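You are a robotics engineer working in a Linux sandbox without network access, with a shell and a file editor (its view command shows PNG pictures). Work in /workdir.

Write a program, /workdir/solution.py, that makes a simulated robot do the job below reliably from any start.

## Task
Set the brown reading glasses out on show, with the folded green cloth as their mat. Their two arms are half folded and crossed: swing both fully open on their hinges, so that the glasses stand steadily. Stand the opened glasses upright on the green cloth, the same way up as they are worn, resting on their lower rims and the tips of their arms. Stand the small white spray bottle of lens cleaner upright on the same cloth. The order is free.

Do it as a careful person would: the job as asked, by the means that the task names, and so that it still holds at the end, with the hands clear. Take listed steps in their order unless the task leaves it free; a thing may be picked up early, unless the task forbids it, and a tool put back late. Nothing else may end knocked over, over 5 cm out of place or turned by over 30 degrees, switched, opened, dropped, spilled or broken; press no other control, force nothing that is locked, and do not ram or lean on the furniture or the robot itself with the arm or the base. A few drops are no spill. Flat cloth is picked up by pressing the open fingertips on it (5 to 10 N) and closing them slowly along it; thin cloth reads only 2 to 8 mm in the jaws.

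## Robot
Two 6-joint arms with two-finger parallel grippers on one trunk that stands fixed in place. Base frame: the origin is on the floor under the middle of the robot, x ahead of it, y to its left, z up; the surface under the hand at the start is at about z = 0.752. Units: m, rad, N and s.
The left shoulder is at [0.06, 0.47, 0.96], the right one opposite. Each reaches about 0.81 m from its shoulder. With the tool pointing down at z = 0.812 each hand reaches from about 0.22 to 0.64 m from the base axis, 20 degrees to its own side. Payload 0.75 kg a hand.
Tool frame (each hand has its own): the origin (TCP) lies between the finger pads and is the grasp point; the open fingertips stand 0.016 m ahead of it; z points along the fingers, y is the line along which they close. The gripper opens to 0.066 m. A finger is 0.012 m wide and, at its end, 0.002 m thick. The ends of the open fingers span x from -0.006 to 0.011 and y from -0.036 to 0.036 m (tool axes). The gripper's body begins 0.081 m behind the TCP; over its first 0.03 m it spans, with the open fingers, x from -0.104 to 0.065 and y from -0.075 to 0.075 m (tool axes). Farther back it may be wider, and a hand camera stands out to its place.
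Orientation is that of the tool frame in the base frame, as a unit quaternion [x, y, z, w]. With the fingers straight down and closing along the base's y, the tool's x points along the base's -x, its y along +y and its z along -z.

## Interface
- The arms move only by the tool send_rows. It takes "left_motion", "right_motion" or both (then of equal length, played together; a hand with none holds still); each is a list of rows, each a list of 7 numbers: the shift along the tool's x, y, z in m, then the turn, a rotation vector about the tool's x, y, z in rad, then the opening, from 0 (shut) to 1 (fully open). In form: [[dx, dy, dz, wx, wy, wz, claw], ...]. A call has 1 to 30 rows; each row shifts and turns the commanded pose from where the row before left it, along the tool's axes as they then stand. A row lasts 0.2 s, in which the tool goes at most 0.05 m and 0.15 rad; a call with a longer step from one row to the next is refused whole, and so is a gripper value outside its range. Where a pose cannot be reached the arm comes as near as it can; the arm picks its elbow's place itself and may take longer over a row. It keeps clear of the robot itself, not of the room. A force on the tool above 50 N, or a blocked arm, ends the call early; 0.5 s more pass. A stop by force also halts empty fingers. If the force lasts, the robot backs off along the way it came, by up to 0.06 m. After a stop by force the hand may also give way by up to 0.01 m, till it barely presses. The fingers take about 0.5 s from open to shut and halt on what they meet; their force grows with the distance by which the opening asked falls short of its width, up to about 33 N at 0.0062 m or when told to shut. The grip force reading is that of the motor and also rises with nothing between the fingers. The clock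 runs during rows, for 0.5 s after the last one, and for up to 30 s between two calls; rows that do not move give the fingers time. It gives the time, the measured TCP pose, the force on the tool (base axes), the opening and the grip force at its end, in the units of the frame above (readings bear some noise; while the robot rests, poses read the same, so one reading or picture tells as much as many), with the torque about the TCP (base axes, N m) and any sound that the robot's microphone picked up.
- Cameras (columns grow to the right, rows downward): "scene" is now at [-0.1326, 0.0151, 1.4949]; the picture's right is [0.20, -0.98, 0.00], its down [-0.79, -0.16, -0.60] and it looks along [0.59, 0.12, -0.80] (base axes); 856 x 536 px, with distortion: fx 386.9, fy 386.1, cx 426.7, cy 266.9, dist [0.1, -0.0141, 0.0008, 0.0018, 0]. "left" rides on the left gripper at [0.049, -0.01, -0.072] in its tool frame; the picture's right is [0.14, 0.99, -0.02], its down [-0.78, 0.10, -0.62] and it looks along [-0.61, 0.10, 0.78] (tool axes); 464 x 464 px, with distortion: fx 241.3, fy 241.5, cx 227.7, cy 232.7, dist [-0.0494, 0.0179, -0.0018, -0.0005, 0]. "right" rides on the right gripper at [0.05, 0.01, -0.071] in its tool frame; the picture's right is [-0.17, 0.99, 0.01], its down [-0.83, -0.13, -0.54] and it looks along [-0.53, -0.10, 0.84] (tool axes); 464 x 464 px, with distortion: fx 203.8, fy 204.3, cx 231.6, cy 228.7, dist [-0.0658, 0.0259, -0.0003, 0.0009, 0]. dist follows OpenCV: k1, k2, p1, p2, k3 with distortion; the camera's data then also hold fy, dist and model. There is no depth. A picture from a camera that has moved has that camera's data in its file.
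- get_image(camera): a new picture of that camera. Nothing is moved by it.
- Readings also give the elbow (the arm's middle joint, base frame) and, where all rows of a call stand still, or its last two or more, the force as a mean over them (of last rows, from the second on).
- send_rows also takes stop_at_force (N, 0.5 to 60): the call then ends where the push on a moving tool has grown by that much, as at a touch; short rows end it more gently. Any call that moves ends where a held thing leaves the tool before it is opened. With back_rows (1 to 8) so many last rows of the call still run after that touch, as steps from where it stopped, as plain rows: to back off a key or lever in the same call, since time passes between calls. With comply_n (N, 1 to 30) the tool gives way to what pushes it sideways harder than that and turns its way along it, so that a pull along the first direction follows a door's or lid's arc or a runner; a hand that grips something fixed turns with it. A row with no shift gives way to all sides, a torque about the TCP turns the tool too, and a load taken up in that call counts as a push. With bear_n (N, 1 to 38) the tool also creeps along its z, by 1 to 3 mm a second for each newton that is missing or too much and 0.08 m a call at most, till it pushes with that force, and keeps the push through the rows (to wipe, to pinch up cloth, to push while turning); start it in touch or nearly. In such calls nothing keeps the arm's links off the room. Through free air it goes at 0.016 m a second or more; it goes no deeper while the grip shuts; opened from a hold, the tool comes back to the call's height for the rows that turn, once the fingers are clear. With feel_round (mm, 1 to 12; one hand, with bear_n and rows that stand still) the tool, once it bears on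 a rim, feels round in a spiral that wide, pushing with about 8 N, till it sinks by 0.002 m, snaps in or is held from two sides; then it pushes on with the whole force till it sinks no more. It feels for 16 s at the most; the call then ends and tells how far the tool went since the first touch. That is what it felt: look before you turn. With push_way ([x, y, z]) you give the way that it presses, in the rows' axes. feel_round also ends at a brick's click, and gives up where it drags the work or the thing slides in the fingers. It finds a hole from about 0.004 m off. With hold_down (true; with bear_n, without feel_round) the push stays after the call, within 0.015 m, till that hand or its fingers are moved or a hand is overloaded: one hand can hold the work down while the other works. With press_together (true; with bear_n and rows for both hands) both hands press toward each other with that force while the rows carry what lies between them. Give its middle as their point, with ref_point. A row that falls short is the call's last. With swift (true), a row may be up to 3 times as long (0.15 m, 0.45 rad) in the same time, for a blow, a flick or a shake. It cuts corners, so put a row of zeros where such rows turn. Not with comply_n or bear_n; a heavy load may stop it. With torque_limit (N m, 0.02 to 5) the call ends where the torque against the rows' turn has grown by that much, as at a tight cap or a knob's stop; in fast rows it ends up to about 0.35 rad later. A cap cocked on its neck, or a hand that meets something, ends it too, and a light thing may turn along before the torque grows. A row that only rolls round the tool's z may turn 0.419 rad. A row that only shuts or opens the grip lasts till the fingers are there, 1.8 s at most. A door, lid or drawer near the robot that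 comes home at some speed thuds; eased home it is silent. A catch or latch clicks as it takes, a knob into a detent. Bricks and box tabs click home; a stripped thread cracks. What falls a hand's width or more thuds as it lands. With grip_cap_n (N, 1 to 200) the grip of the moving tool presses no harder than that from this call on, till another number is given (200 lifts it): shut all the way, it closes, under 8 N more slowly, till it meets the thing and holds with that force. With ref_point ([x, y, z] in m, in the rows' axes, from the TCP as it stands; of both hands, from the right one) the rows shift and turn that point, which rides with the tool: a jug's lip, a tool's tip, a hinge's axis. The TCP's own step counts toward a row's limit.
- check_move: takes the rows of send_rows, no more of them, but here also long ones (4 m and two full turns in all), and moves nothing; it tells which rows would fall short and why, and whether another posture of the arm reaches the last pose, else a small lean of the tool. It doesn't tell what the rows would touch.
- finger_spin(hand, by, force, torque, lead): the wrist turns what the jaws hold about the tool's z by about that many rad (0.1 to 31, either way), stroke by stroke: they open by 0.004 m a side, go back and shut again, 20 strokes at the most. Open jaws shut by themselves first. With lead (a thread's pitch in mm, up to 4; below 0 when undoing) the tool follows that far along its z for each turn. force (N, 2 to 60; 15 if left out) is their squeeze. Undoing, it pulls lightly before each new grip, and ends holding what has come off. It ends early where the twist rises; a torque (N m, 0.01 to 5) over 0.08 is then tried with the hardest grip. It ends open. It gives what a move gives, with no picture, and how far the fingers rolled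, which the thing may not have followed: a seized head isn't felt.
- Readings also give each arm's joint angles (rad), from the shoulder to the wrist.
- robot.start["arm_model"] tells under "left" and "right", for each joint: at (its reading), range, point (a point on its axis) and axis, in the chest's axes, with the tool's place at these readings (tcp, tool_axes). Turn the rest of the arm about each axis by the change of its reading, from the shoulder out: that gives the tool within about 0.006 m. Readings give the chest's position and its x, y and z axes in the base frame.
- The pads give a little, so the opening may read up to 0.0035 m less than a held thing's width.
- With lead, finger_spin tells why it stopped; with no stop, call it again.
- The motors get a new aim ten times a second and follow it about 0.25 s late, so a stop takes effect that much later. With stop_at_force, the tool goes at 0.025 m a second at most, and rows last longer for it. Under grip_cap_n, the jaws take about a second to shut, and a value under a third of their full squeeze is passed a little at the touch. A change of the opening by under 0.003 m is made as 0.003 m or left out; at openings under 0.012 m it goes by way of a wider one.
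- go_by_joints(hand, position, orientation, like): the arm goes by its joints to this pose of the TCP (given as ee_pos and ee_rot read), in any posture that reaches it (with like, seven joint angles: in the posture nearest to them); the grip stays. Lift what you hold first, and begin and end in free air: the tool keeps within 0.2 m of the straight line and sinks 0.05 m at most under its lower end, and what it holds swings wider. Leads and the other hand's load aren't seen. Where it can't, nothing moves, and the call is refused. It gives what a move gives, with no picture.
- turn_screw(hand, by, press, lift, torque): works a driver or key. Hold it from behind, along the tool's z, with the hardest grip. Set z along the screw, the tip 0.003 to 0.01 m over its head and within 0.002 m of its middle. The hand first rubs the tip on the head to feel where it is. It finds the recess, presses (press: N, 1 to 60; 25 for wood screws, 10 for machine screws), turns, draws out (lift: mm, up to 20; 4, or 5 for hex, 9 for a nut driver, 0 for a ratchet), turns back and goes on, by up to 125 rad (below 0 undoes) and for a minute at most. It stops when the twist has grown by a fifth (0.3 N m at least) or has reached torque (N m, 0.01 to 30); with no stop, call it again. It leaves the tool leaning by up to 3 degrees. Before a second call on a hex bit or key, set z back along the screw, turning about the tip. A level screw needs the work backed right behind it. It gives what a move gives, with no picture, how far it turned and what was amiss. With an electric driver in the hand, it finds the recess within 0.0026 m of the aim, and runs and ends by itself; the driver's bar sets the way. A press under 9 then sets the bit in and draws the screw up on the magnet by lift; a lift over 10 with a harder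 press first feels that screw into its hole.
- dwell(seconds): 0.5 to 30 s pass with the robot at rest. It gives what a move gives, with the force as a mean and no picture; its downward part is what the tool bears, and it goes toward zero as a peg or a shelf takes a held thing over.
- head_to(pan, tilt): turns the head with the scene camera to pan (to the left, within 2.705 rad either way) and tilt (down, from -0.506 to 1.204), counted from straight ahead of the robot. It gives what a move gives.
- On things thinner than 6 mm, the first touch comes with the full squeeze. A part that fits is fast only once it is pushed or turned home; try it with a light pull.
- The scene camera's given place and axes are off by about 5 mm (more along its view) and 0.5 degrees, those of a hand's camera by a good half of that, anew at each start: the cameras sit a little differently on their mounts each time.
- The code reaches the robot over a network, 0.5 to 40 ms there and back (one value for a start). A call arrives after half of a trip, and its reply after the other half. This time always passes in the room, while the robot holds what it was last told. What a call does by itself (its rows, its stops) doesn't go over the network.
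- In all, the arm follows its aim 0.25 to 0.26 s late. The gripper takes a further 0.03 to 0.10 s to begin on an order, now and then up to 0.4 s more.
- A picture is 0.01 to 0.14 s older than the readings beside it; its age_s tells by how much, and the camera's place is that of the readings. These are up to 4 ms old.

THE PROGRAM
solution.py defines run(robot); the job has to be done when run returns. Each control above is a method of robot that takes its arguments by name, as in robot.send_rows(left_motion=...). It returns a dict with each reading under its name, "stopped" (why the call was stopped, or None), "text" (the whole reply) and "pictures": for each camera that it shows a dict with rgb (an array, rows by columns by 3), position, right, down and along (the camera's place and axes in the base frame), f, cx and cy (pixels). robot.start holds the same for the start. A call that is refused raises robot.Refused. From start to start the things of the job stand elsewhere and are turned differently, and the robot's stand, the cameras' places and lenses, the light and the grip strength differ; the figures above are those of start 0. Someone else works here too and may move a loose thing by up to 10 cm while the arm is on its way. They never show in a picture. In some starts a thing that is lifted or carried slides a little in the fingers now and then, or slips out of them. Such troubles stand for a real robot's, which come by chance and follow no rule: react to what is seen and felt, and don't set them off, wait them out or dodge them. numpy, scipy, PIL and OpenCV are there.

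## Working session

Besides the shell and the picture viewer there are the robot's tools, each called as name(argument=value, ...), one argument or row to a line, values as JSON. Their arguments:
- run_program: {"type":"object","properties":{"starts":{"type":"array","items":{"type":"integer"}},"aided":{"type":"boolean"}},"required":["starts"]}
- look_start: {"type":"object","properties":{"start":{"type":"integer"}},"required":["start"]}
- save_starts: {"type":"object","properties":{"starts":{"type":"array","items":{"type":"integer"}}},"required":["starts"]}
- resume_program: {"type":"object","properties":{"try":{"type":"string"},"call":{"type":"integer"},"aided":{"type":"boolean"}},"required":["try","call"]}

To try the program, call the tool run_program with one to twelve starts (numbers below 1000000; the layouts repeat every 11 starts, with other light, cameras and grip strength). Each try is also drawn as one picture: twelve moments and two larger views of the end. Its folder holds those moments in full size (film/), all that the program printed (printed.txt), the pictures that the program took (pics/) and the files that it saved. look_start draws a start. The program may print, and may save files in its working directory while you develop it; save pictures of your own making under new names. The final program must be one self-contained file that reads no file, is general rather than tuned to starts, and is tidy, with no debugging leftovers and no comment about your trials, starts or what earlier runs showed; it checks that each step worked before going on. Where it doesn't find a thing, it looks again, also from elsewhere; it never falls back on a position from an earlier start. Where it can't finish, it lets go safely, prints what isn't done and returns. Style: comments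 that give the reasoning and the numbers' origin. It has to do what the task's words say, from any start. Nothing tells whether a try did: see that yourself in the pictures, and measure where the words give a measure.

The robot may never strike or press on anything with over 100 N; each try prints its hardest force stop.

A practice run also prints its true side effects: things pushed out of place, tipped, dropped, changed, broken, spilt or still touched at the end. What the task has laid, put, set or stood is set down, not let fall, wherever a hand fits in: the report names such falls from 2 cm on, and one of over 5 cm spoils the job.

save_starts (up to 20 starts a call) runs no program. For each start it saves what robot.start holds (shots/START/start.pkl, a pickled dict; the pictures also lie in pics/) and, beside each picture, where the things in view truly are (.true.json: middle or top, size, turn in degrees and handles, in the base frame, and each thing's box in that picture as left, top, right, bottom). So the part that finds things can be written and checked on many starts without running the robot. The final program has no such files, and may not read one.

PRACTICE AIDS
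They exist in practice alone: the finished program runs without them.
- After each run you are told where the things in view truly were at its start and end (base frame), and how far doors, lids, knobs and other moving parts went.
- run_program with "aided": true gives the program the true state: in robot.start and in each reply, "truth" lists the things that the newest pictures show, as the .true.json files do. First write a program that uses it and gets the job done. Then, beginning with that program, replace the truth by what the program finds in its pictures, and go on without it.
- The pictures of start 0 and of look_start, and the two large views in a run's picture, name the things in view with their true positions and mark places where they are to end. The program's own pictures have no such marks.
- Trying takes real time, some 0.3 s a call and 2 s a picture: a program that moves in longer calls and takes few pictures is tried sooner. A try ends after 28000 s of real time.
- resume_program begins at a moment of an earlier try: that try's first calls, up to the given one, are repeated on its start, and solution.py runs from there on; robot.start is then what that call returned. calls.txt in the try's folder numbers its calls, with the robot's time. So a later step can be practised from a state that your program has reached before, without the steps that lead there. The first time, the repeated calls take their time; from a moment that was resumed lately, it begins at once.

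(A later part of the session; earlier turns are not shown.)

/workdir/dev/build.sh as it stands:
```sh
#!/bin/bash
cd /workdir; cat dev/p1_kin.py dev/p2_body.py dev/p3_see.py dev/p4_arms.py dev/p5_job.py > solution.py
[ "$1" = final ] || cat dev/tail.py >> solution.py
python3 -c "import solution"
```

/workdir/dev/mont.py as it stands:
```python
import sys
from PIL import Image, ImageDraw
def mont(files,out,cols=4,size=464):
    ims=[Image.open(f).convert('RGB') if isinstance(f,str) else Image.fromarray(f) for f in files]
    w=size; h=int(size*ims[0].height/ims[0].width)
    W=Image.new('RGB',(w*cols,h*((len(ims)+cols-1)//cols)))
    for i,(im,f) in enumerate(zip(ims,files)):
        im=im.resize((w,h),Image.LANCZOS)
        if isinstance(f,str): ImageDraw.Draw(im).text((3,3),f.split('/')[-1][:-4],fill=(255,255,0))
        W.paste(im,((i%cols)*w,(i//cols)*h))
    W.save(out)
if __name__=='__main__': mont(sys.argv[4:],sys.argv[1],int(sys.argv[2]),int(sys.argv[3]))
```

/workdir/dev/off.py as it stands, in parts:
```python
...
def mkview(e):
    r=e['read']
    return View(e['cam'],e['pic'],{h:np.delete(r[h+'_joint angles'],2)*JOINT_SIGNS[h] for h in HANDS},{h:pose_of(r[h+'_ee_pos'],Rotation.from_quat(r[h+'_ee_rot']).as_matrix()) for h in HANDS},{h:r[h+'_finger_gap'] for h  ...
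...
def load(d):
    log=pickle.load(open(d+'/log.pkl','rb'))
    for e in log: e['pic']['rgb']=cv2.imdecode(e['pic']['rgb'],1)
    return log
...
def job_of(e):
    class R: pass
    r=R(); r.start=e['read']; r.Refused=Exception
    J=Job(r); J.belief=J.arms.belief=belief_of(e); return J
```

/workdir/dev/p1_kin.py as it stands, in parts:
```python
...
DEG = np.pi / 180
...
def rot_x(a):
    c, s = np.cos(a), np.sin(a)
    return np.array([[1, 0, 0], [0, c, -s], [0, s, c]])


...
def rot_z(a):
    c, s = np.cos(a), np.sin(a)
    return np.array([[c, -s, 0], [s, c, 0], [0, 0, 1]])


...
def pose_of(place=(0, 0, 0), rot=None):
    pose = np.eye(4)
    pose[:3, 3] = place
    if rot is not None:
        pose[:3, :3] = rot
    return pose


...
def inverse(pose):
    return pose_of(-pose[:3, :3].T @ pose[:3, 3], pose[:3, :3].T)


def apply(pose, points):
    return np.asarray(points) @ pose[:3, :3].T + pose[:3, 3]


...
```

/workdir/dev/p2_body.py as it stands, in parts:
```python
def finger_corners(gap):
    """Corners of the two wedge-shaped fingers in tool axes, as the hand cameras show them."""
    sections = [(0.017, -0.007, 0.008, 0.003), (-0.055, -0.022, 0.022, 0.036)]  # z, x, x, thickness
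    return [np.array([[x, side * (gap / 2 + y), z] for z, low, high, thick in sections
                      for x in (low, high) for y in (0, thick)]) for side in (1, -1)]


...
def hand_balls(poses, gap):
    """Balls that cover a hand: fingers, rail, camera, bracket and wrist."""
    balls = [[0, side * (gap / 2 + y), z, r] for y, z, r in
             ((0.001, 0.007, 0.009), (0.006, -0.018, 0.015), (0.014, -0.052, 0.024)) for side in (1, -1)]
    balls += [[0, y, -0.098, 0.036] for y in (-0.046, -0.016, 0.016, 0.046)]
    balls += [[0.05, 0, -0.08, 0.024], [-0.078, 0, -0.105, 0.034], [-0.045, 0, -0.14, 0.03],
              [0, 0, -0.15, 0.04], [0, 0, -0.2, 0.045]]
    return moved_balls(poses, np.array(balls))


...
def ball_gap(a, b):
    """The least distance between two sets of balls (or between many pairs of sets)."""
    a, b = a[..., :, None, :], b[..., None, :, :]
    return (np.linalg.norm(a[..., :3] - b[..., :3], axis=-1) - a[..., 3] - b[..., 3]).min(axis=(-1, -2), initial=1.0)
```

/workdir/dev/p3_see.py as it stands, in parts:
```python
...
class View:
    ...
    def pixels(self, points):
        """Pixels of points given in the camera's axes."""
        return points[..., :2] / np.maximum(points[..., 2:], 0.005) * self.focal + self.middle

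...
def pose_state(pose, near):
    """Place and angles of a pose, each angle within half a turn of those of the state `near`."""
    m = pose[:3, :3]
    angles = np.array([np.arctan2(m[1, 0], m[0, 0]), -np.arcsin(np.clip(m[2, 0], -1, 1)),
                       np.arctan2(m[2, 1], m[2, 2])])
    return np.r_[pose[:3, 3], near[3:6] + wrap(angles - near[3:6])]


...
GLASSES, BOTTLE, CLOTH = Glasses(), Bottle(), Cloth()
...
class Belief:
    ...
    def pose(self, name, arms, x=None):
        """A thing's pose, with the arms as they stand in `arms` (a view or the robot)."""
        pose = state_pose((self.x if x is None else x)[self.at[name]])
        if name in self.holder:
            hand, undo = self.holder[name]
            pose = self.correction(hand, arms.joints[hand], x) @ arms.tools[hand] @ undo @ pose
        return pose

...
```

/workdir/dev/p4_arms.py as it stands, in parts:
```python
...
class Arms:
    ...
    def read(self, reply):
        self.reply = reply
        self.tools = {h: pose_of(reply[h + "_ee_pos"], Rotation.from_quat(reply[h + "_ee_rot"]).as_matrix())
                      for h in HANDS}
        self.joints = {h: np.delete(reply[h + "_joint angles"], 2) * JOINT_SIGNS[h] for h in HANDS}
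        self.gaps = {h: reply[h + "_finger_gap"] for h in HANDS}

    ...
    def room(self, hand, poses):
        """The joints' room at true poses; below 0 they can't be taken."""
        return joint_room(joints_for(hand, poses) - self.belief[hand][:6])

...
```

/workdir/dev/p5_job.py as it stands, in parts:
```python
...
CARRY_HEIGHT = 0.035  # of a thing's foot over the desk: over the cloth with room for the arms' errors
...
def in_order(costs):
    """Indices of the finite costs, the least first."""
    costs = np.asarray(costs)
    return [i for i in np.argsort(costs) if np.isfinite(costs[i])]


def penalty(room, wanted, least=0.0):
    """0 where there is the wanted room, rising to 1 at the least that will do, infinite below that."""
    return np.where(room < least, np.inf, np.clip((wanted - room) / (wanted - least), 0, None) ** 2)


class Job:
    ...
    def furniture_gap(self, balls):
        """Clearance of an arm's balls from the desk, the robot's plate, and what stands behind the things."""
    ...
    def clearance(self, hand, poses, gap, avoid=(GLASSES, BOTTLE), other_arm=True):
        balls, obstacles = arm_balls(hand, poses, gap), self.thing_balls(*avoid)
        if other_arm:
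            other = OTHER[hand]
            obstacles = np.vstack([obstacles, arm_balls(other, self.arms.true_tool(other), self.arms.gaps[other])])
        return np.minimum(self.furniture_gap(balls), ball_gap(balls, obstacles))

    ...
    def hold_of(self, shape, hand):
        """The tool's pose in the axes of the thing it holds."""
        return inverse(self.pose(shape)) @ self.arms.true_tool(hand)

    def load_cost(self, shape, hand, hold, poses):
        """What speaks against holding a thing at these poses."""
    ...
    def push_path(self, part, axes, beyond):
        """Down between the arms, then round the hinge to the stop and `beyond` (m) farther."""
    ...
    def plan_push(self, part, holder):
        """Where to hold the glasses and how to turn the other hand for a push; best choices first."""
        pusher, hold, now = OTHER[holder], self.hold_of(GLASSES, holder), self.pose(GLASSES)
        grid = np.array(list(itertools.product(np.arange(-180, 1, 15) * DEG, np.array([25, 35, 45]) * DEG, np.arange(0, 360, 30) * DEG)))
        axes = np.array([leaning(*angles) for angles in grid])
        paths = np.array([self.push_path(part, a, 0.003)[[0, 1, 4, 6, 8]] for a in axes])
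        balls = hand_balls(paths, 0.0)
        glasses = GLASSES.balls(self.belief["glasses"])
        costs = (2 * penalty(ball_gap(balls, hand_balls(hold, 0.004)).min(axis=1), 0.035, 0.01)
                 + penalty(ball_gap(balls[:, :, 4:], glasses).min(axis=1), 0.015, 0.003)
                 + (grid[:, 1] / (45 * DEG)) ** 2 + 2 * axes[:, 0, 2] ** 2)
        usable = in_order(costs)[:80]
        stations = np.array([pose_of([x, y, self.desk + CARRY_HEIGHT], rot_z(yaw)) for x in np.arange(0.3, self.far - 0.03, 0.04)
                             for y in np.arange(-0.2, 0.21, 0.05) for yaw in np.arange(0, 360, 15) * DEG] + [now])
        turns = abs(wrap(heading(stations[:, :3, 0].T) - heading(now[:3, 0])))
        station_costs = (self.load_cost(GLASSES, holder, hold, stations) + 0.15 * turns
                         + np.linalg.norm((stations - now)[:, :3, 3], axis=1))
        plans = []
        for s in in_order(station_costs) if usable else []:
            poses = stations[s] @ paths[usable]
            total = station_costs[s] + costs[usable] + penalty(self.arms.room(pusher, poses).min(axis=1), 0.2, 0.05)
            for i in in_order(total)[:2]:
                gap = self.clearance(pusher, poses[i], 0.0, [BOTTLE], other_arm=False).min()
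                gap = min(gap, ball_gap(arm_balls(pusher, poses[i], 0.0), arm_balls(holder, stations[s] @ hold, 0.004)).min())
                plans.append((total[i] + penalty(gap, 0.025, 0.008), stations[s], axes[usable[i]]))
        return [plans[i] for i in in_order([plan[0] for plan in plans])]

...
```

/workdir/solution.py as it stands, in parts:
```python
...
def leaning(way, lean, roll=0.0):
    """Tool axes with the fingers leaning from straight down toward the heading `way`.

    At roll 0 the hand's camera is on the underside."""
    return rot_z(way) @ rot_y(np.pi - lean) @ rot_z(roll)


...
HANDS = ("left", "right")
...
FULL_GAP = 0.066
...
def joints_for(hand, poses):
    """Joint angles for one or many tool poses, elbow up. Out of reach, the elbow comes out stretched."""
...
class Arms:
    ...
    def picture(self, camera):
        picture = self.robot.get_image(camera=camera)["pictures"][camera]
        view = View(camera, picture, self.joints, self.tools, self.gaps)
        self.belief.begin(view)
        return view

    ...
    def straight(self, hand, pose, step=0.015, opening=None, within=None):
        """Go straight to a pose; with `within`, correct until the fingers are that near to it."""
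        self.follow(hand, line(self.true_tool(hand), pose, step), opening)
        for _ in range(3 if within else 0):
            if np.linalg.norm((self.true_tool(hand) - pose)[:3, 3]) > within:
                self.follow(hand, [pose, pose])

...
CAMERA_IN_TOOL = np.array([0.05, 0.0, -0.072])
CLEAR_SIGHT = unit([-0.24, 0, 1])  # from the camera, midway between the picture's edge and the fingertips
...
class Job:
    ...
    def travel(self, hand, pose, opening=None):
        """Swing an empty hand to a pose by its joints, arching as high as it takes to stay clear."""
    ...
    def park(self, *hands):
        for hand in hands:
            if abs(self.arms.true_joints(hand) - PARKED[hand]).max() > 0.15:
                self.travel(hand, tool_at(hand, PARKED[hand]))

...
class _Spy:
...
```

View /workdir/runs/004_start9/film.png

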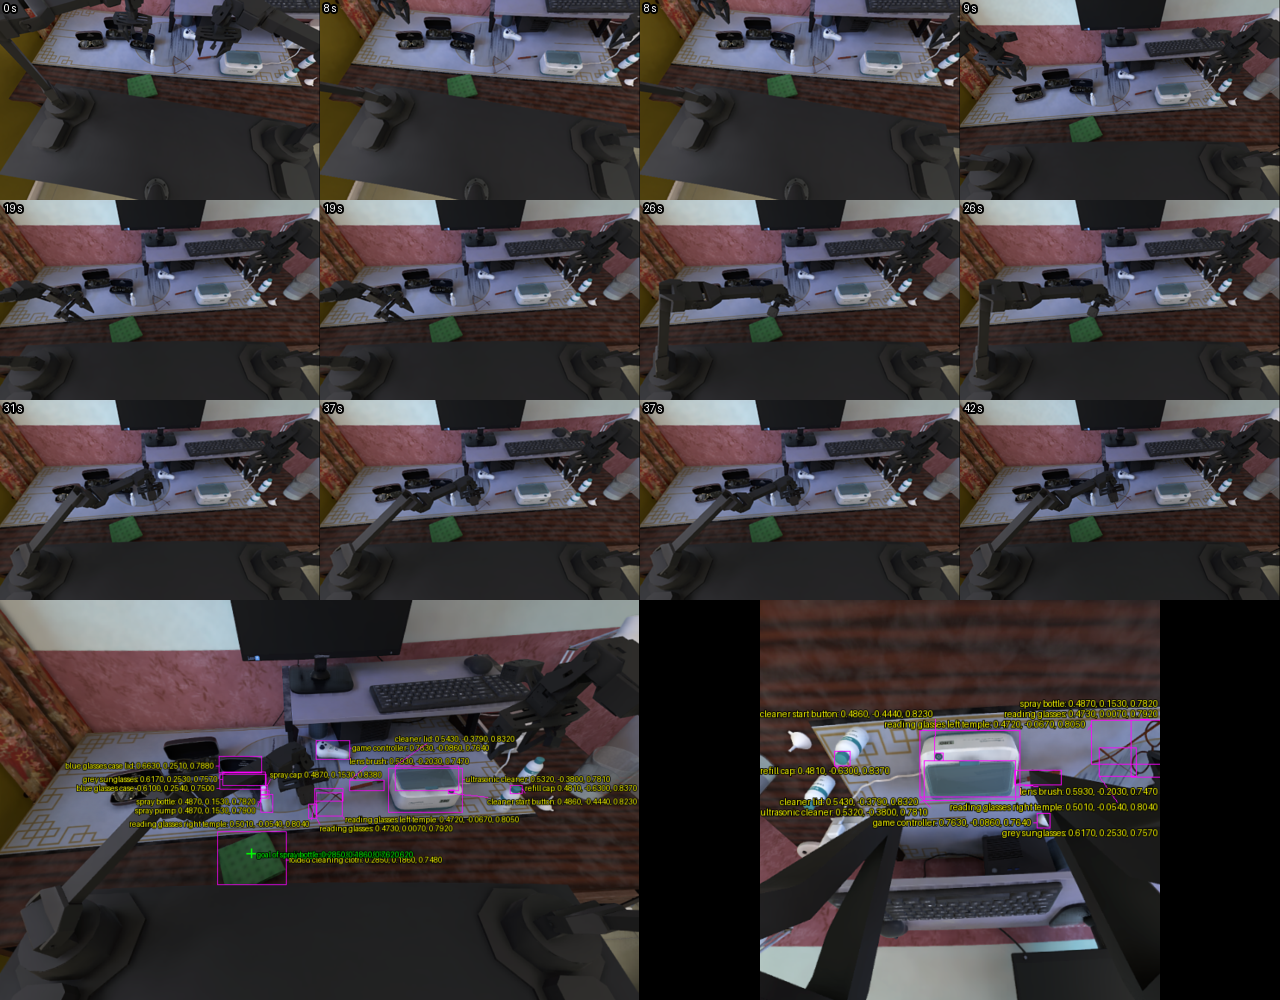

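```bash
cd /workdir && python3 - <<'EOF'
s=open('dev/p5_job.py').read()
s=s.replace("np.array([25, 35, 45]) * DEG, np.arange(0, 360, 30) * DEG)))","np.array([30, 38, 46, 53, 60]) * DEG, np.arange(0, 360, 30) * DEG)))")
s=s.replace("usable = in_order(costs)[:80]","usable = in_order(costs)[:150]")
s=s.replace("""        stations = np.array([pose_of([x, y, self.desk + CARRY_HEIGHT], rot_z(yaw)) for x in np.arange(0.3, self.far - 0.03, 0.04)
                             for y in np.arange(-0.2, 0.21, 0.05) for yaw in np.arange(0, 360, 15) * DEG] + [now])""",
"""        under_rims = pose_of([0, -GLASSES.BRIDGE[1] * self.belief["glasses"][6], 0])
        stations = np.array([pose_of([x, y, self.desk + CARRY_HEIGHT], rot_z(yaw) @ rot_x(pitch)) @ under_rims
                             for x in np.arange(0.3, self.far - 0.03, 0.05) for y in np.arange(-0.18, 0.19, 0.06)
                             for yaw in np.arange(0, 360, 20) * DEG for pitch in np.array([0, 12, 24]) * DEG] + [now])""")
s=s.replace("""                         + np.linalg.norm((stations - now)[:, :3, 3], axis=1))""","""                         + np.linalg.norm((stations - now)[:, :3, 3], axis=1) + stations[:, 2, 1] ** 2)""")
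s=s.replace("for s in in_order(station_costs) if usable else []:","for s in in_order(station_costs)[:900] if usable else []:")
s=s.replace("""            total = station_costs[s] + costs[usable] + penalty(self.arms.room(pusher, poses).min(axis=1), 0.2, 0.05)
""","""            total = (station_costs[s] + costs[usable] + penalty(self.arms.room(pusher, poses).min(axis=1), 0.2, 0.05)
                     + penalty(self.furniture_gap(hand_balls(poses[:, 1], 0.0)), 0.025, 0.008))
""")
s=s.replace("for i in in_order(total)[:2]:","for i in in_order(total)[:1]:")
open('dev/p5_job.py','w').write(s)
EOF
cat > dev/t7.py <<'EOF'
exec(open('dev/off.py').read())
np.set_printoptions(precision=3)
log=load('runs/004_start9'); J=job_of(log[-1]); J.far=0.48
t=time.time(); P=J.plan_push(1,'left'); print(time.time()-t,len(P))
for c,st,ax in P[:8]: print(round(c,2),st[:3,3],pose_state(st,np.zeros(6))[3:]/DEG,ax[:,2],ax[:,0])
EOF
python3 dev/t7.py; dev/build.sh
```

```text
0.4705848693847656 150
3.0 [ 0.35  -0.049  0.777] [-180.    0.    0.] [ 0.433 -0.75  -0.5  ] [-0.625 -0.65   0.433]
3.0 [0.35  0.011 0.777] [-180.    0.    0.] [ 0.433 -0.75  -0.5  ] [-0.625 -0.65   0.433]
3.01 [ 0.4   -0.048  0.787] [-180.    0.   12.] [ 0.224 -0.837 -0.5  ] [-0.371 -0.548  0.75 ]
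3.01 [ 0.383 -0.046  0.777] [160.   0.   0.] [ 0.433 -0.75  -0.5  ] [-0.625 -0.65   0.433]
3.02 [0.4   0.012 0.787] [-180.    0.   12.] [ 0.224 -0.837 -0.5  ] [-0.371 -0.548  0.75 ]
3.02 [ 0.35  -0.109  0.777] [-180.    0.    0.] [ 0.433 -0.75  -0.5  ] [-0.625 -0.65   0.433]
3.02 [0.383 0.014 0.777] [160.   0.   0.] [ 0.433 -0.75  -0.5  ] [-0.625 -0.65   0.433]
3.04 [ 0.4   -0.108  0.787] [-180.    0.   12.] [ 0.224 -0.837 -0.5  ] [-0.371 -0.548  0.75 ]
```

run_program(
  starts=[9],
  aided=true,
)

```text
start 9: the program ran to its end; ended at 42 s after 20 calls; force stops 0; side effects: reading glasses is still touched; picture: runs/005_start9/film.png
truly, at the start (base frame, m): reading glasses left temple middle [0.471, -0.064, 0.762], turned to 33.8 degrees (shut 84.0, open 0.0); reading glasses right temple middle [0.498, -0.052, 0.762], turned to 41.3 degrees (shut 88.0, open 0.0); reading glasses middle [0.475, 0.01, 0.762], turned -169.0 degrees; folded cleaning cloth middle [0.285, 0.186, 0.748]; spray bottle middle [0.487, 0.153, 0.782], turned -88.0 degrees; spray cap middle [0.487, 0.153, 0.838], turned -88.0 degrees; spray pump middle [0.487, 0.153, 0.79], turned -88.0 degrees; grey sunglasses middle [0.617, 0.253, 0.757], turned -95.0 degrees; blue glasses case middle [0.61, 0.254, 0.75], turned -94.0 degrees; blue glasses case lid middle [0.663, 0.251, 0.788], turned to 100.0 degrees (shut 0.0, open 100.0); cleaner lid middle [0.543, -0.379, 0.832], turned to -0.0 degrees (shut 0.0, open 98.0); lens brush middle [0.593, -0.203, 0.747], turned -72.0 degrees; cleaner start button middle [0.486, -0.444, 0.823], slid to -0.0 (shut 0.0, open 0.002); ultrasonic cleaner middle [0.532, -0.38, 0.781], turned -86.0 degrees
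truly, at the end (base frame, m): reading glasses left temple middle [0.468, -0.062, 0.807], turned to 33.6 degrees (shut 84.0, open 0.0); reading glasses right temple middle [0.496, -0.05, 0.807], turned to 41.0 degrees (shut 88.0, open 0.0); reading glasses middle [0.474, 0.012, 0.798], turned -170.0 degrees; folded cleaning cloth middle [0.285, 0.186, 0.748]; spray bottle middle [0.487, 0.153, 0.782], turned -88.0 degrees; spray pump middle [0.487, 0.153, 0.79], turned -88.0 degrees; spray cap middle [0.487, 0.153, 0.838], turned -88.0 degrees; lens brush middle [0.593, -0.203, 0.747], turned -72.0 degrees; grey sunglasses middle [0.617, 0.253, 0.757], turned -95.0 degrees; blue glasses case middle [0.61, 0.254, 0.75], turned -94.0 degrees; blue glasses case lid middle [0.663, 0.251, 0.788], turned to 100.0 degrees (shut 0.0, open 100.0); game controller middle [0.763, -0.086, 0.764], turned -16.0 degrees; cleaner start button middle [0.486, -0.444, 0.823], slid to -0.0 (shut 0.0, open 0.002); cleaner lid middle [0.543, -0.379, 0.832], turned to -0.0 degrees (shut 0.0, open 98.0); refill cap middle [0.481, -0.63, 0.837], turned -74.0 degrees; ultrasonic cleaner middle [0.532, -0.38, 0.781], turned -86.0 degrees
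truly, parts that move: reading glasses left temple turns from 84 (shut) to 0 (open) degrees: 33.8 at the start, 33.6 to 33.8 on the way, 33.6 at the end; reading glasses right temple turns from 88 (shut) to 0 (open) degrees: 41.3 at the start, 41 to 41.3 on the way, 41 at the end; blue glasses case lid turns from 0 (shut) to 100 (open) degrees: 100 at the start, 100 to 100 on the way, 100 at the end; cleaner lid turns from 0 (shut) to 98 (open) degrees: -0 at the start, -0 to -0 on the way, -0 at the end; cleaner start button slides from 0 (shut) to 2 (open) mm: -0 at the start, -0 to -0 on the way, -0 at the end; thumb stick turns from 0 (shut) to 20 (open) degrees: 0 at the start, 0 to 0 on the way, 0 at the end
#0 t=0 survey
   #4 search cloth scene ['0.79/0.70@[0.27 0.19]', '0.79/0.70@[0.27 0.19]', '0.79/0.70@[0.27 0.19]']
      ok [269 191 745 -153 -0 -0 99] err [-16.2 5.0 6.7 0.3 -0.0 -0.0 -0.9]
   #4 search glasses scene ['0.83/0.48@[0.46 -0.02]', '0.73/0.42@[0.49 -0.00]', '0.55/0.33@[0.83 0.05]']
      ok [464 -22 746 -169 0 0 129 35 40] err [-20.6 11.6 5.7 -0.4 0.0 -0.1 -3.5 1.6 -1.0] fold [33.8 41.3]
   #4 search bottle scene ['1.00/0.81@[0.47 0.16]', '1.00/0.80@[0.47 0.16]', '1.00/0.80@[0.47 0.16]']
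      ok [461 162 752 -165 0 0 102] err [-25.8 8.5 11.9 0.0 0.1 0.1 1.6]
   #6 l:cloth sup 0.67 seen 1.00 sur 1.8 L1.00 [0.67] gaps [66.0 66.0]
      ok [275 187 745 -153 -0 -0 98] err [-10.1 0.8 6.9 -0.0 -0.0 -0.2 -1.6]
#6 t=18 pick_up glasses
   grasp left z [0.00 0.10 -0.99] x [-1.00 0.00 -0.00]
   #9 l:glasses sup 0.66 seen 1.00 sur 2.2 L1.00 [0.54 0.73 0.75] gaps [66.0 66.0]
      ok [477 -29 743 -168 0 0 129 34 41] err [-7.6 4.4 2.5 0.2 0.2 -0.1 -3.4 0.1 0.1] fold [33.8 41.3]
   grasp left z [0.00 0.10 -0.99] x [-1.00 0.00 -0.00]
   #11 l:glasses sup 0.67 seen 0.96 sur 2.0 L1.00 [0.61 0.65 0.73] gaps [66.0 66.0]
      ok [480 -31 743 -168 0 -0 130 34 42] err [-4.3 2.2 2.5 -0.1 0.0 -0.4 -2.4 0.6 0.2] fold [33.8 41.3]
   #17 l:glasses sup 0.58 seen 0.85 sur 1.1 L1.00 [0.53 0.45 0.69] gaps [40.0 66.0]
      ok [481 -32 742 -168 0 -0 131 34 41] err [-3.0 1.8 1.1 -0.2 0.0 -0.4 -1.7 0.5 0.1] fold [33.8 41.3]
   #20 l:glasses sup 0.68 seen 0.47 sur 2.9 L1.00 [0.57 0.50 0.72] gaps [0.2 66.0]
      ok [480 -32 782 -170 -0 7 130 34 41] err [-3.0 2.9 -0.5 -0.1 -0.1 -1.0 -1.6 0.7 0.4] fold [33.6 41.0]
#20 t=42 open_arm 1 left
Traceback (most recent call last):
  File "solution.py", line 1297, in run
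    try: _job=Job(_spy); _job.run()
                         ~~~~~~~~^^
  File "solution.py", line 1224, in run
    self.open_arm(part, holder)
    ~~~~~~~~~~~~~^^^^^^^^^^^^^^
  File "solution.py", line 1273, in g
    r=f(self,*a,**k)
  File "solution.py", line 1179, in open_arm
    raise Setback("no place where both hands reach the glasses")
<run_path>.Setback: no place where both hands reach the glasses

cpu 8 desk 0.742 [0.1 -0.2 0.5 -0.9 -0.5 0.1] [0.0 0.0 0.0 0.0 0.0 0.0]
```

```bash
cd /workdir && cat > dev/t7.py <<'EOF'
exec(open('dev/off.py').read())
np.set_printoptions(precision=3)
log=load('runs/005_start9'); J=job_of(log[-1]); J.far=0.47
t=time.time(); P=J.plan_push(1,'left'); print(time.time()-t,len(P))
for c,st,ax in P[:3]: print(round(c,2),st[:3,3],pose_state(st,np.zeros(6))[3:]/DEG,ax[:,2],ax[:,0])
hold=J.hold_of(GLASSES,'left'); now=J.pose(GLASSES)
print(J.load_cost(GLASSES,'left',hold,[now]), J.arms.room('left',now@hold), J.arms.joints['left'], J.clearance('left',now@hold,0.04,[BOTTLE],False))
EOF
python3 dev/t7.py
```

```text
0.44887614250183105 136
3.15 [ 0.4   -0.049  0.777] [-180.    0.    0.] [ 0.224 -0.837 -0.5  ] [ 0.371  0.548 -0.75 ]
3.16 [0.4   0.011 0.777] [-180.    0.    0.] [ 0.224 -0.837 -0.5  ] [ 0.371  0.548 -0.75 ]
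3.18 [ 0.383 -0.046  0.777] [160.   0.   0.] [ 0.433 -0.75  -0.5  ] [-0.625 -0.65   0.433]
[0.631] 0.03282360830799225 [-0.824  1.119  0.585 -0.035  1.354  2.124] 0.021650194283825294
```

```bash
cd /workdir && cp solution.py /tmp/sol_keep.py && cat > /tmp/probe.py <<'EOF'

def run(robot):
    global _spy,_job
    _spy=_Spy(robot); J=_job=Job(_spy); A=J.arms
    J.park(*HANDS)
    L=pose_of([0.38,0.05,0.86],leaning(-np.pi/2,0,0))
    J.travel('left',L,0.0)
    for roll in (0,np.pi/2,-np.pi/2):
        A.straight('left',L@pose_of(rot=rot_z(roll)))
        if roll==0: J.travel('right',pose_of([0.38,0.05,0.97],leaning(np.pi/2,70*DEG,0))@pose_of(-CAMERA_IN_TOOL-CLEAR_SIGHT*0.27),FULL_GAP)
        A.picture('right'); A.picture('scene')
    for e in _spy.log: e['pic']['rgb']=cv2.imencode('.png',e['pic']['rgb'])[1]
    _pk.dump(_spy.log,open('log.pkl','wb'))
EOF
cat /tmp/probe.py >> solution.py; python3 - <<'EOF'
exec(open('dev/off.py').read())
np.set_printoptions(precision=3)
for lean in (50,60,70):
  P=pose_of([0.38,0.05,0.97],leaning(np.pi/2,lean*DEG,0))@pose_of(-CAMERA_IN_TOOL-CLEAR_SIGHT*0.27); print(P[:3,3],joints_for('right',P),P[:3,:3]@CLEAR_SIGHT)
L=pose_of([0.38,0.05,0.86],leaning(-np.pi/2,0,0)); print(joints_for('left',L))
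EOF
```

```text
[ 0.38  -0.104  1.083] [ 0.586  0.093  1.619  0.836  1.036 -1.283] [ 0.     0.895 -0.446]
[ 0.38  -0.122  1.054] [ 0.502  0.077  1.836  1.159  0.977 -1.648] [ 0.     0.959 -0.284]
[ 0.38  -0.134  1.023] [ 0.435  0.131  1.996  1.476  1.028 -2.022] [ 0.     0.994 -0.113]
[-0.92   0.713  1.156 -0.     1.273  0.651]
```

run_program(
  starts=[9],
  aided=true,
)

```text
start 9: the program ran to its end; ended at 30 s after 14 calls; force stops 0; side effects: none; picture: runs/006_start9/film.png
truly, at the start (base frame, m): reading glasses left temple middle [0.471, -0.064, 0.762], turned to 33.8 degrees (shut 84.0, open 0.0); reading glasses right temple middle [0.498, -0.052, 0.762], turned to 41.3 degrees (shut 88.0, open 0.0); reading glasses middle [0.475, 0.01, 0.762], turned -169.0 degrees; folded cleaning cloth middle [0.285, 0.186, 0.748]; spray bottle middle [0.487, 0.153, 0.782], turned -88.0 degrees; spray cap middle [0.487, 0.153, 0.838], turned -88.0 degrees; spray pump middle [0.487, 0.153, 0.79], turned -88.0 degrees; grey sunglasses middle [0.617, 0.253, 0.757], turned -95.0 degrees; blue glasses case middle [0.61, 0.254, 0.75], turned -94.0 degrees; blue glasses case lid middle [0.663, 0.251, 0.788], turned to 100.0 degrees (shut 0.0, open 100.0); cleaner lid middle [0.543, -0.379, 0.832], turned to -0.0 degrees (shut 0.0, open 98.0); lens brush middle [0.593, -0.203, 0.747], turned -72.0 degrees; cleaner start button middle [0.486, -0.444, 0.823], slid to -0.0 (shut 0.0, open 0.002); ultrasonic cleaner middle [0.532, -0.38, 0.781], turned -86.0 degrees
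truly, at the end (base frame, m): reading glasses left temple middle [0.471, -0.064, 0.762], turned to 33.8 degrees (shut 84.0, open 0.0); reading glasses right temple middle [0.498, -0.052, 0.762], turned to 41.3 degrees (shut 88.0, open 0.0); reading glasses middle [0.475, 0.01, 0.762], turned -169.0 degrees; folded cleaning cloth middle [0.285, 0.186, 0.748]; spray bottle middle [0.487, 0.153, 0.782], turned -88.0 degrees; spray cap middle [0.487, 0.153, 0.838], turned -88.0 degrees; spray pump middle [0.487, 0.153, 0.79], turned -88.0 degrees; grey sunglasses middle [0.617, 0.253, 0.757], turned -95.0 degrees; blue glasses case middle [0.61, 0.254, 0.75], turned -94.0 degrees; lens brush middle [0.593, -0.203, 0.747], turned -72.0 degrees; cleaner lid middle [0.543, -0.379, 0.832], turned to -0.0 degrees (shut 0.0, open 98.0); blue glasses case lid middle [0.663, 0.251, 0.788], turned to 100.0 degrees (shut 0.0, open 100.0); ultrasonic cleaner middle [0.532, -0.38, 0.781], turned -86.0 degrees; cleaner start button middle [0.486, -0.444, 0.823], slid to -0.0 (shut 0.0, open 0.002); thumb stick middle [0.758, -0.041, 0.793], turned to 0.0 degrees (shut 0.0, open 20.0); game controller middle [0.763, -0.086, 0.764], turned -16.0 degrees
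truly, parts that move: reading glasses left temple turns from 84 (shut) to 0 (open) degrees: 33.8 at the start, 33.8 to 33.8 on the way, 33.8 at the end; reading glasses right temple turns from 88 (shut) to 0 (open) degrees: 41.3 at the start, 41.3 to 41.3 on the way, 41.3 at the end; blue glasses case lid turns from 0 (shut) to 100 (open) degrees: 100 at the start, 100 to 100 on the way, 100 at the end; cleaner lid turns from 0 (shut) to 98 (open) degrees: -0 at the start, -0 to -0 on the way, -0 at the end; cleaner start button slides from 0 (shut) to 2 (open) mm: -0 at the start, -0 to -0 on the way, -0 at the end; thumb stick turns from 0 (shut) to 20 (open) degrees: 0 at the start, 0 to 0 on the way, 0 at the end
```

```bash
cd /workdir && cat > dev/t8.py <<'EOF'
exec(open('dev/off.py').read())
ims=[]
for e in load('runs/006_start9'):
    if e['cam']!='right': continue
    v=mkview(e); T=inverse(v.given)@v.tools['left']
    # rectify onto the plane through the tool axis facing the camera
    eye=inverse(T)[:3,3]; ax=0 if abs(eye[1])>abs(eye[0]) else 1
    S=2.2; u,w=np.meshgrid(np.arange(-120,120,1/S),np.arange(-190,30,1/S))
    P=np.zeros(u.shape+(3,)); P[...,ax]=u/1e3; P[...,2]=w/1e3
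    px=v.pixels(apply(T,P)).astype('float32')
    im=cv2.remap((255*(v.rgb/255.)**.45).astype('uint8'),px,None,cv2.INTER_CUBIC)
    for b in hand_balls(np.eye(4),0.0):
        o=1-ax; k=eye[o]/(eye[o]-b[o]); c=eye+(b[:3]-eye)*k
        cv2.circle(im,(int((c[ax]*1e3+120)*S),int((c[2]*1e3+190)*S)),int(b[3]*1e3*S*k),(255,255,0),1)
    for a in range(-120,120,20): cv2.putText(im,str(a),(int((a+120)*S)-8,12),0,.33,(255,0,0)); im[14:20,int((a+120)*S)]=(255,0,0)
    for a in range(-180,30,20): cv2.putText(im,str(a),(0,int((a+190)*S)+4),0,.33,(255,0,0))
    cv2.putText(im,'xy'[ax]+str(np.round(eye,2)*100),(40,470),0,.5,(255,0,0)); ims.append(im)
mont(ims,'v/a.png',3,528)
EOF
python3 dev/t8.py
```

```text
(no output)
```

View /workdir/v/a.png

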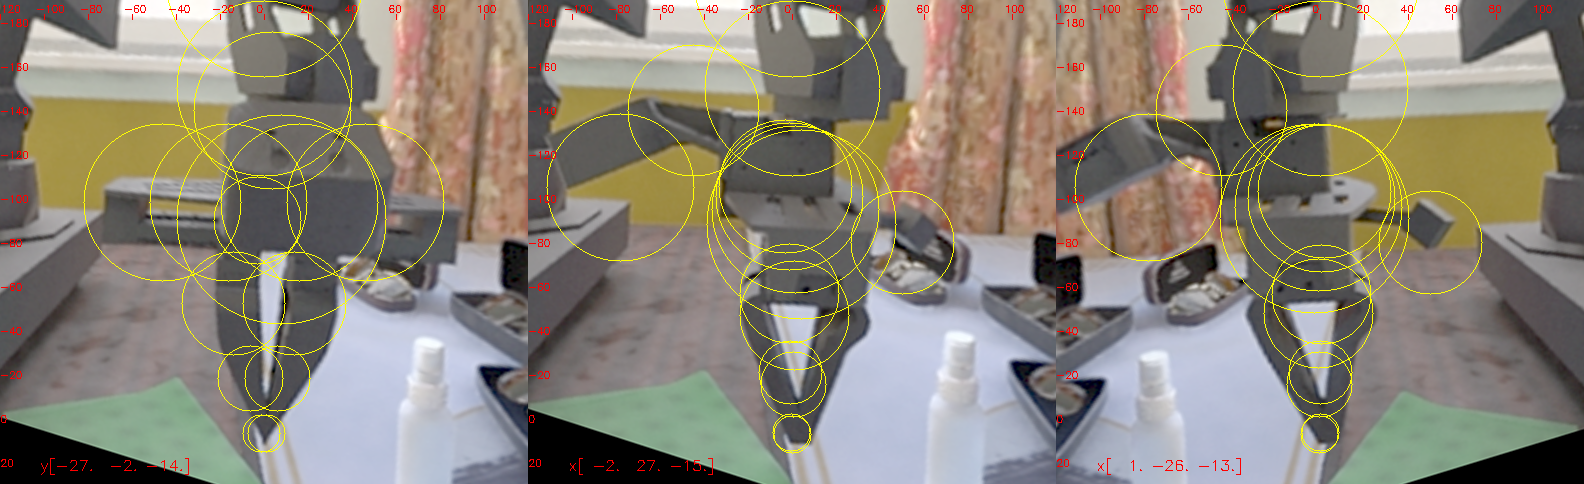

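```bash
cd /workdir && python3 - <<'EOF'
s=open('dev/p2_body.py').read()
s=s.replace("""             ((0.001, 0.007, 0.009), (0.006, -0.018, 0.015), (0.014, -0.052, 0.024)) for side in (1, -1)]
    balls += [[0, y, -0.098, 0.036] for y in (-0.046, -0.016, 0.016, 0.046)]
    balls += [[0.05, 0, -0.08, 0.024], [-0.078, 0, -0.105, 0.034], [-0.045, 0, -0.14, 0.03],
              [0, 0, -0.15, 0.04], [0, 0, -0.2, 0.045]]""","""             ((0.001, 0.007, 0.009), (0.003, -0.02, 0.017), (0.008, -0.055, 0.026)) for side in (1, -1)]
    balls += [[0, side * y, z, r] for y, z, r in ((0.058, -0.095, 0.025), (0.023, -0.1, 0.033)) for side in (1, -1)]
    balls += [[0.052, 0, -0.085, 0.018], [-0.08, 0, -0.11, 0.034], [-0.045, 0, -0.135, 0.025],
              [0, 0, -0.15, 0.042], [0, 0, -0.2, 0.045]]""")
s=s.replace("(-0.055, -0.022, 0.022, 0.036)","(-0.055, -0.023, 0.023, 0.033)")
open('dev/p2_body.py','w').write(s)
EOF
cat > dev/t7.py <<'EOF'
exec(open('dev/off.py').read())
np.set_printoptions(precision=3)
log=load('runs/005_start9'); J=job_of(log[-1]); J.far=0.48
grid = np.array(list(itertools.product(np.arange(-210, 31, 15) * DEG, np.array([10,20,30,40,50]) * DEG, np.arange(0, 360, 15) * DEG)))
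axes = np.array([leaning(*angles) for angles in grid])
for part in (1,2):
  if part==2: J.belief.x[J.belief.at['glasses'][7]]=0
  paths = np.array([J.push_path(part, a, 0.003)[[0, 1, 4, 6, 8]] for a in axes]); balls = hand_balls(paths, 0.0)
  for along in (-45,-30,-15,0,15,30,45):
    for roll in (0,np.pi):
        hold=pose_of(GLASSES.BRIDGE*.131,leaning(0,along*DEG,roll))
        hh=ball_gap(balls, hand_balls(hold, 0.004)).min(1); o=f'p{part} {along:3d} {roll:.0f} '
        for lean in (10,20,30,40,50):
            m=np.where(abs(grid[:,1]-lean*DEG)<1e-6)[0]; i=m[hh[m].argmax()]
            o+=f'| {hh[i]*1e3:4.0f} w{grid[i,0]/DEG:4.0f} r{grid[i,2]/DEG:3.0f} '
        print(o)
EOF
python3 dev/t7.py
```

```text
p1 -45 0 |  -13 w -45 r330 |    3 w -30 r345 |   14 w -45 r150 |   25 w -45 r345 |   32 w -45 r345 
p1 -45 3 |  -13 w -45 r330 |   -0 w -45 r150 |   14 w -45 r150 |   23 w -45 r150 |   32 w -45 r345 
p1 -30 0 |  -27 w -30 r180 |  -17 w -30 r345 |   -3 w -30 r165 |   10 w -45 r150 |   26 w -45 r150 
p1 -30 3 |  -27 w -30 r180 |  -17 w -30 r345 |   -3 w -30 r165 |   10 w -45 r150 |   26 w -45 r150 
p1 -15 0 |  -29 w -75 r150 |  -19 w -90 r315 |  -10 w -90 r120 |    4 w -75 r210 |   18 w -75 r210 
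p1 -15 3 |  -29 w -75 r150 |  -19 w -90 r315 |  -10 w -90 r120 |    4 w -75 r210 |   18 w -75 r210 
p1   0 0 |  -29 w-135 r195 |  -20 w-150 r 15 |  -11 w-120 r 30 |    1 w -75 r225 |   14 w -75 r225 
p1   0 3 |  -29 w-135 r195 |  -22 w-150 r 15 |  -11 w-120 r 30 |    1 w -75 r225 |   14 w -75 r225 
p1  15 0 |  -21 w-120 r240 |  -14 w-135 r 45 |   -4 w-135 r150 |    5 w-135 r150 |   11 w-165 r165 
p1  15 3 |  -21 w-120 r240 |  -14 w-120 r240 |   -4 w-135 r150 |    5 w-135 r150 |   11 w-165 r165 
p1  30 0 |  -13 w-135 r165 |   -1 w-135 r165 |   11 w-135 r165 |   19 w-150 r180 |   26 w-150 r180 
p1  30 3 |  -10 w-165 r135 |   -1 w-135 r165 |   12 w-135 r165 |   21 w-135 r165 |   26 w-150 r180 
p1  45 0 |   -0 w-135 r195 |   15 w-150 r180 |   23 w-150 r195 |   30 w-120 r195 |   27 w-105 r195 
p1  45 3 |    1 w-165 r165 |   16 w-150 r180 |   28 w-150 r180 |   30 w-120 r195 |   27 w-105 r195 
p2 -45 0 |   -6 w -60 r180 |    7 w -45 r180 |   19 w -45 r180 |   27 w -45 r180 |   24 w -45 r180 
p2 -45 3 |   -8 w -45 r180 |    7 w -60 r180 |   19 w -45 r180 |   27 w -45 r180 |   24 w -45 r180 
p2 -30 0 |  -19 w   0 r240 |   -9 w -30 r210 |    2 w -60 r195 |   13 w -30 r195 |   18 w -15 r195 
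p2 -30 3 |  -18 w -90 r270 |  -10 w -75 r285 |    2 w -60 r195 |   13 w -30 r195 |   18 w -30 r195 
p2 -15 0 |  -22 w -60 r150 |  -18 w -45 r330 |  -11 w -75 r315 |   -2 w -75 r315 |    7 w -90 r315 
p2 -15 3 |  -22 w -60 r150 |  -14 w -45 r330 |  -11 w -75 r315 |   -2 w -75 r315 |    7 w -90 r315 
p2   0 0 |  -29 w -90 r210 |  -20 w-105 r 30 |  -13 w -90 r225 |    1 w-105 r 45 |   13 w-120 r135 
p2   0 3 |  -29 w -90 r210 |  -20 w-105 r 30 |  -13 w -90 r225 |    1 w-105 r 45 |   13 w-120 r135 
p2  15 0 |  -26 w-165 r135 |  -23 w-105 r195 |  -12 w -90 r165 |    4 w -90 r165 |   19 w-105 r240 
p2  15 3 |  -26 w-165 r135 |  -23 w-105 r195 |  -12 w -90 r165 |    4 w -90 r165 |   19 w-105 r240 
p2  30 0 |  -23 w-120 r210 |  -13 w-150 r105 |    1 w-150 r195 |   15 w-150 r195 |   29 w-135 r300 
p2  30 3 |  -23 w-120 r210 |  -13 w-150 r105 |    1 w-150 r195 |   15 w-135 r300 |   29 w-135 r300 
p2  45 0 |  -11 w-105 r240 |    4 w-120 r225 |   15 w-120 r225 |   26 w-120 r210 |   33 w-135 r195 
p2  45 3 |  -11 w-105 r240 |    4 w-120 r225 |   15 w-120 r225 |   26 w-120 r210 |   33 w-135 r195 
```

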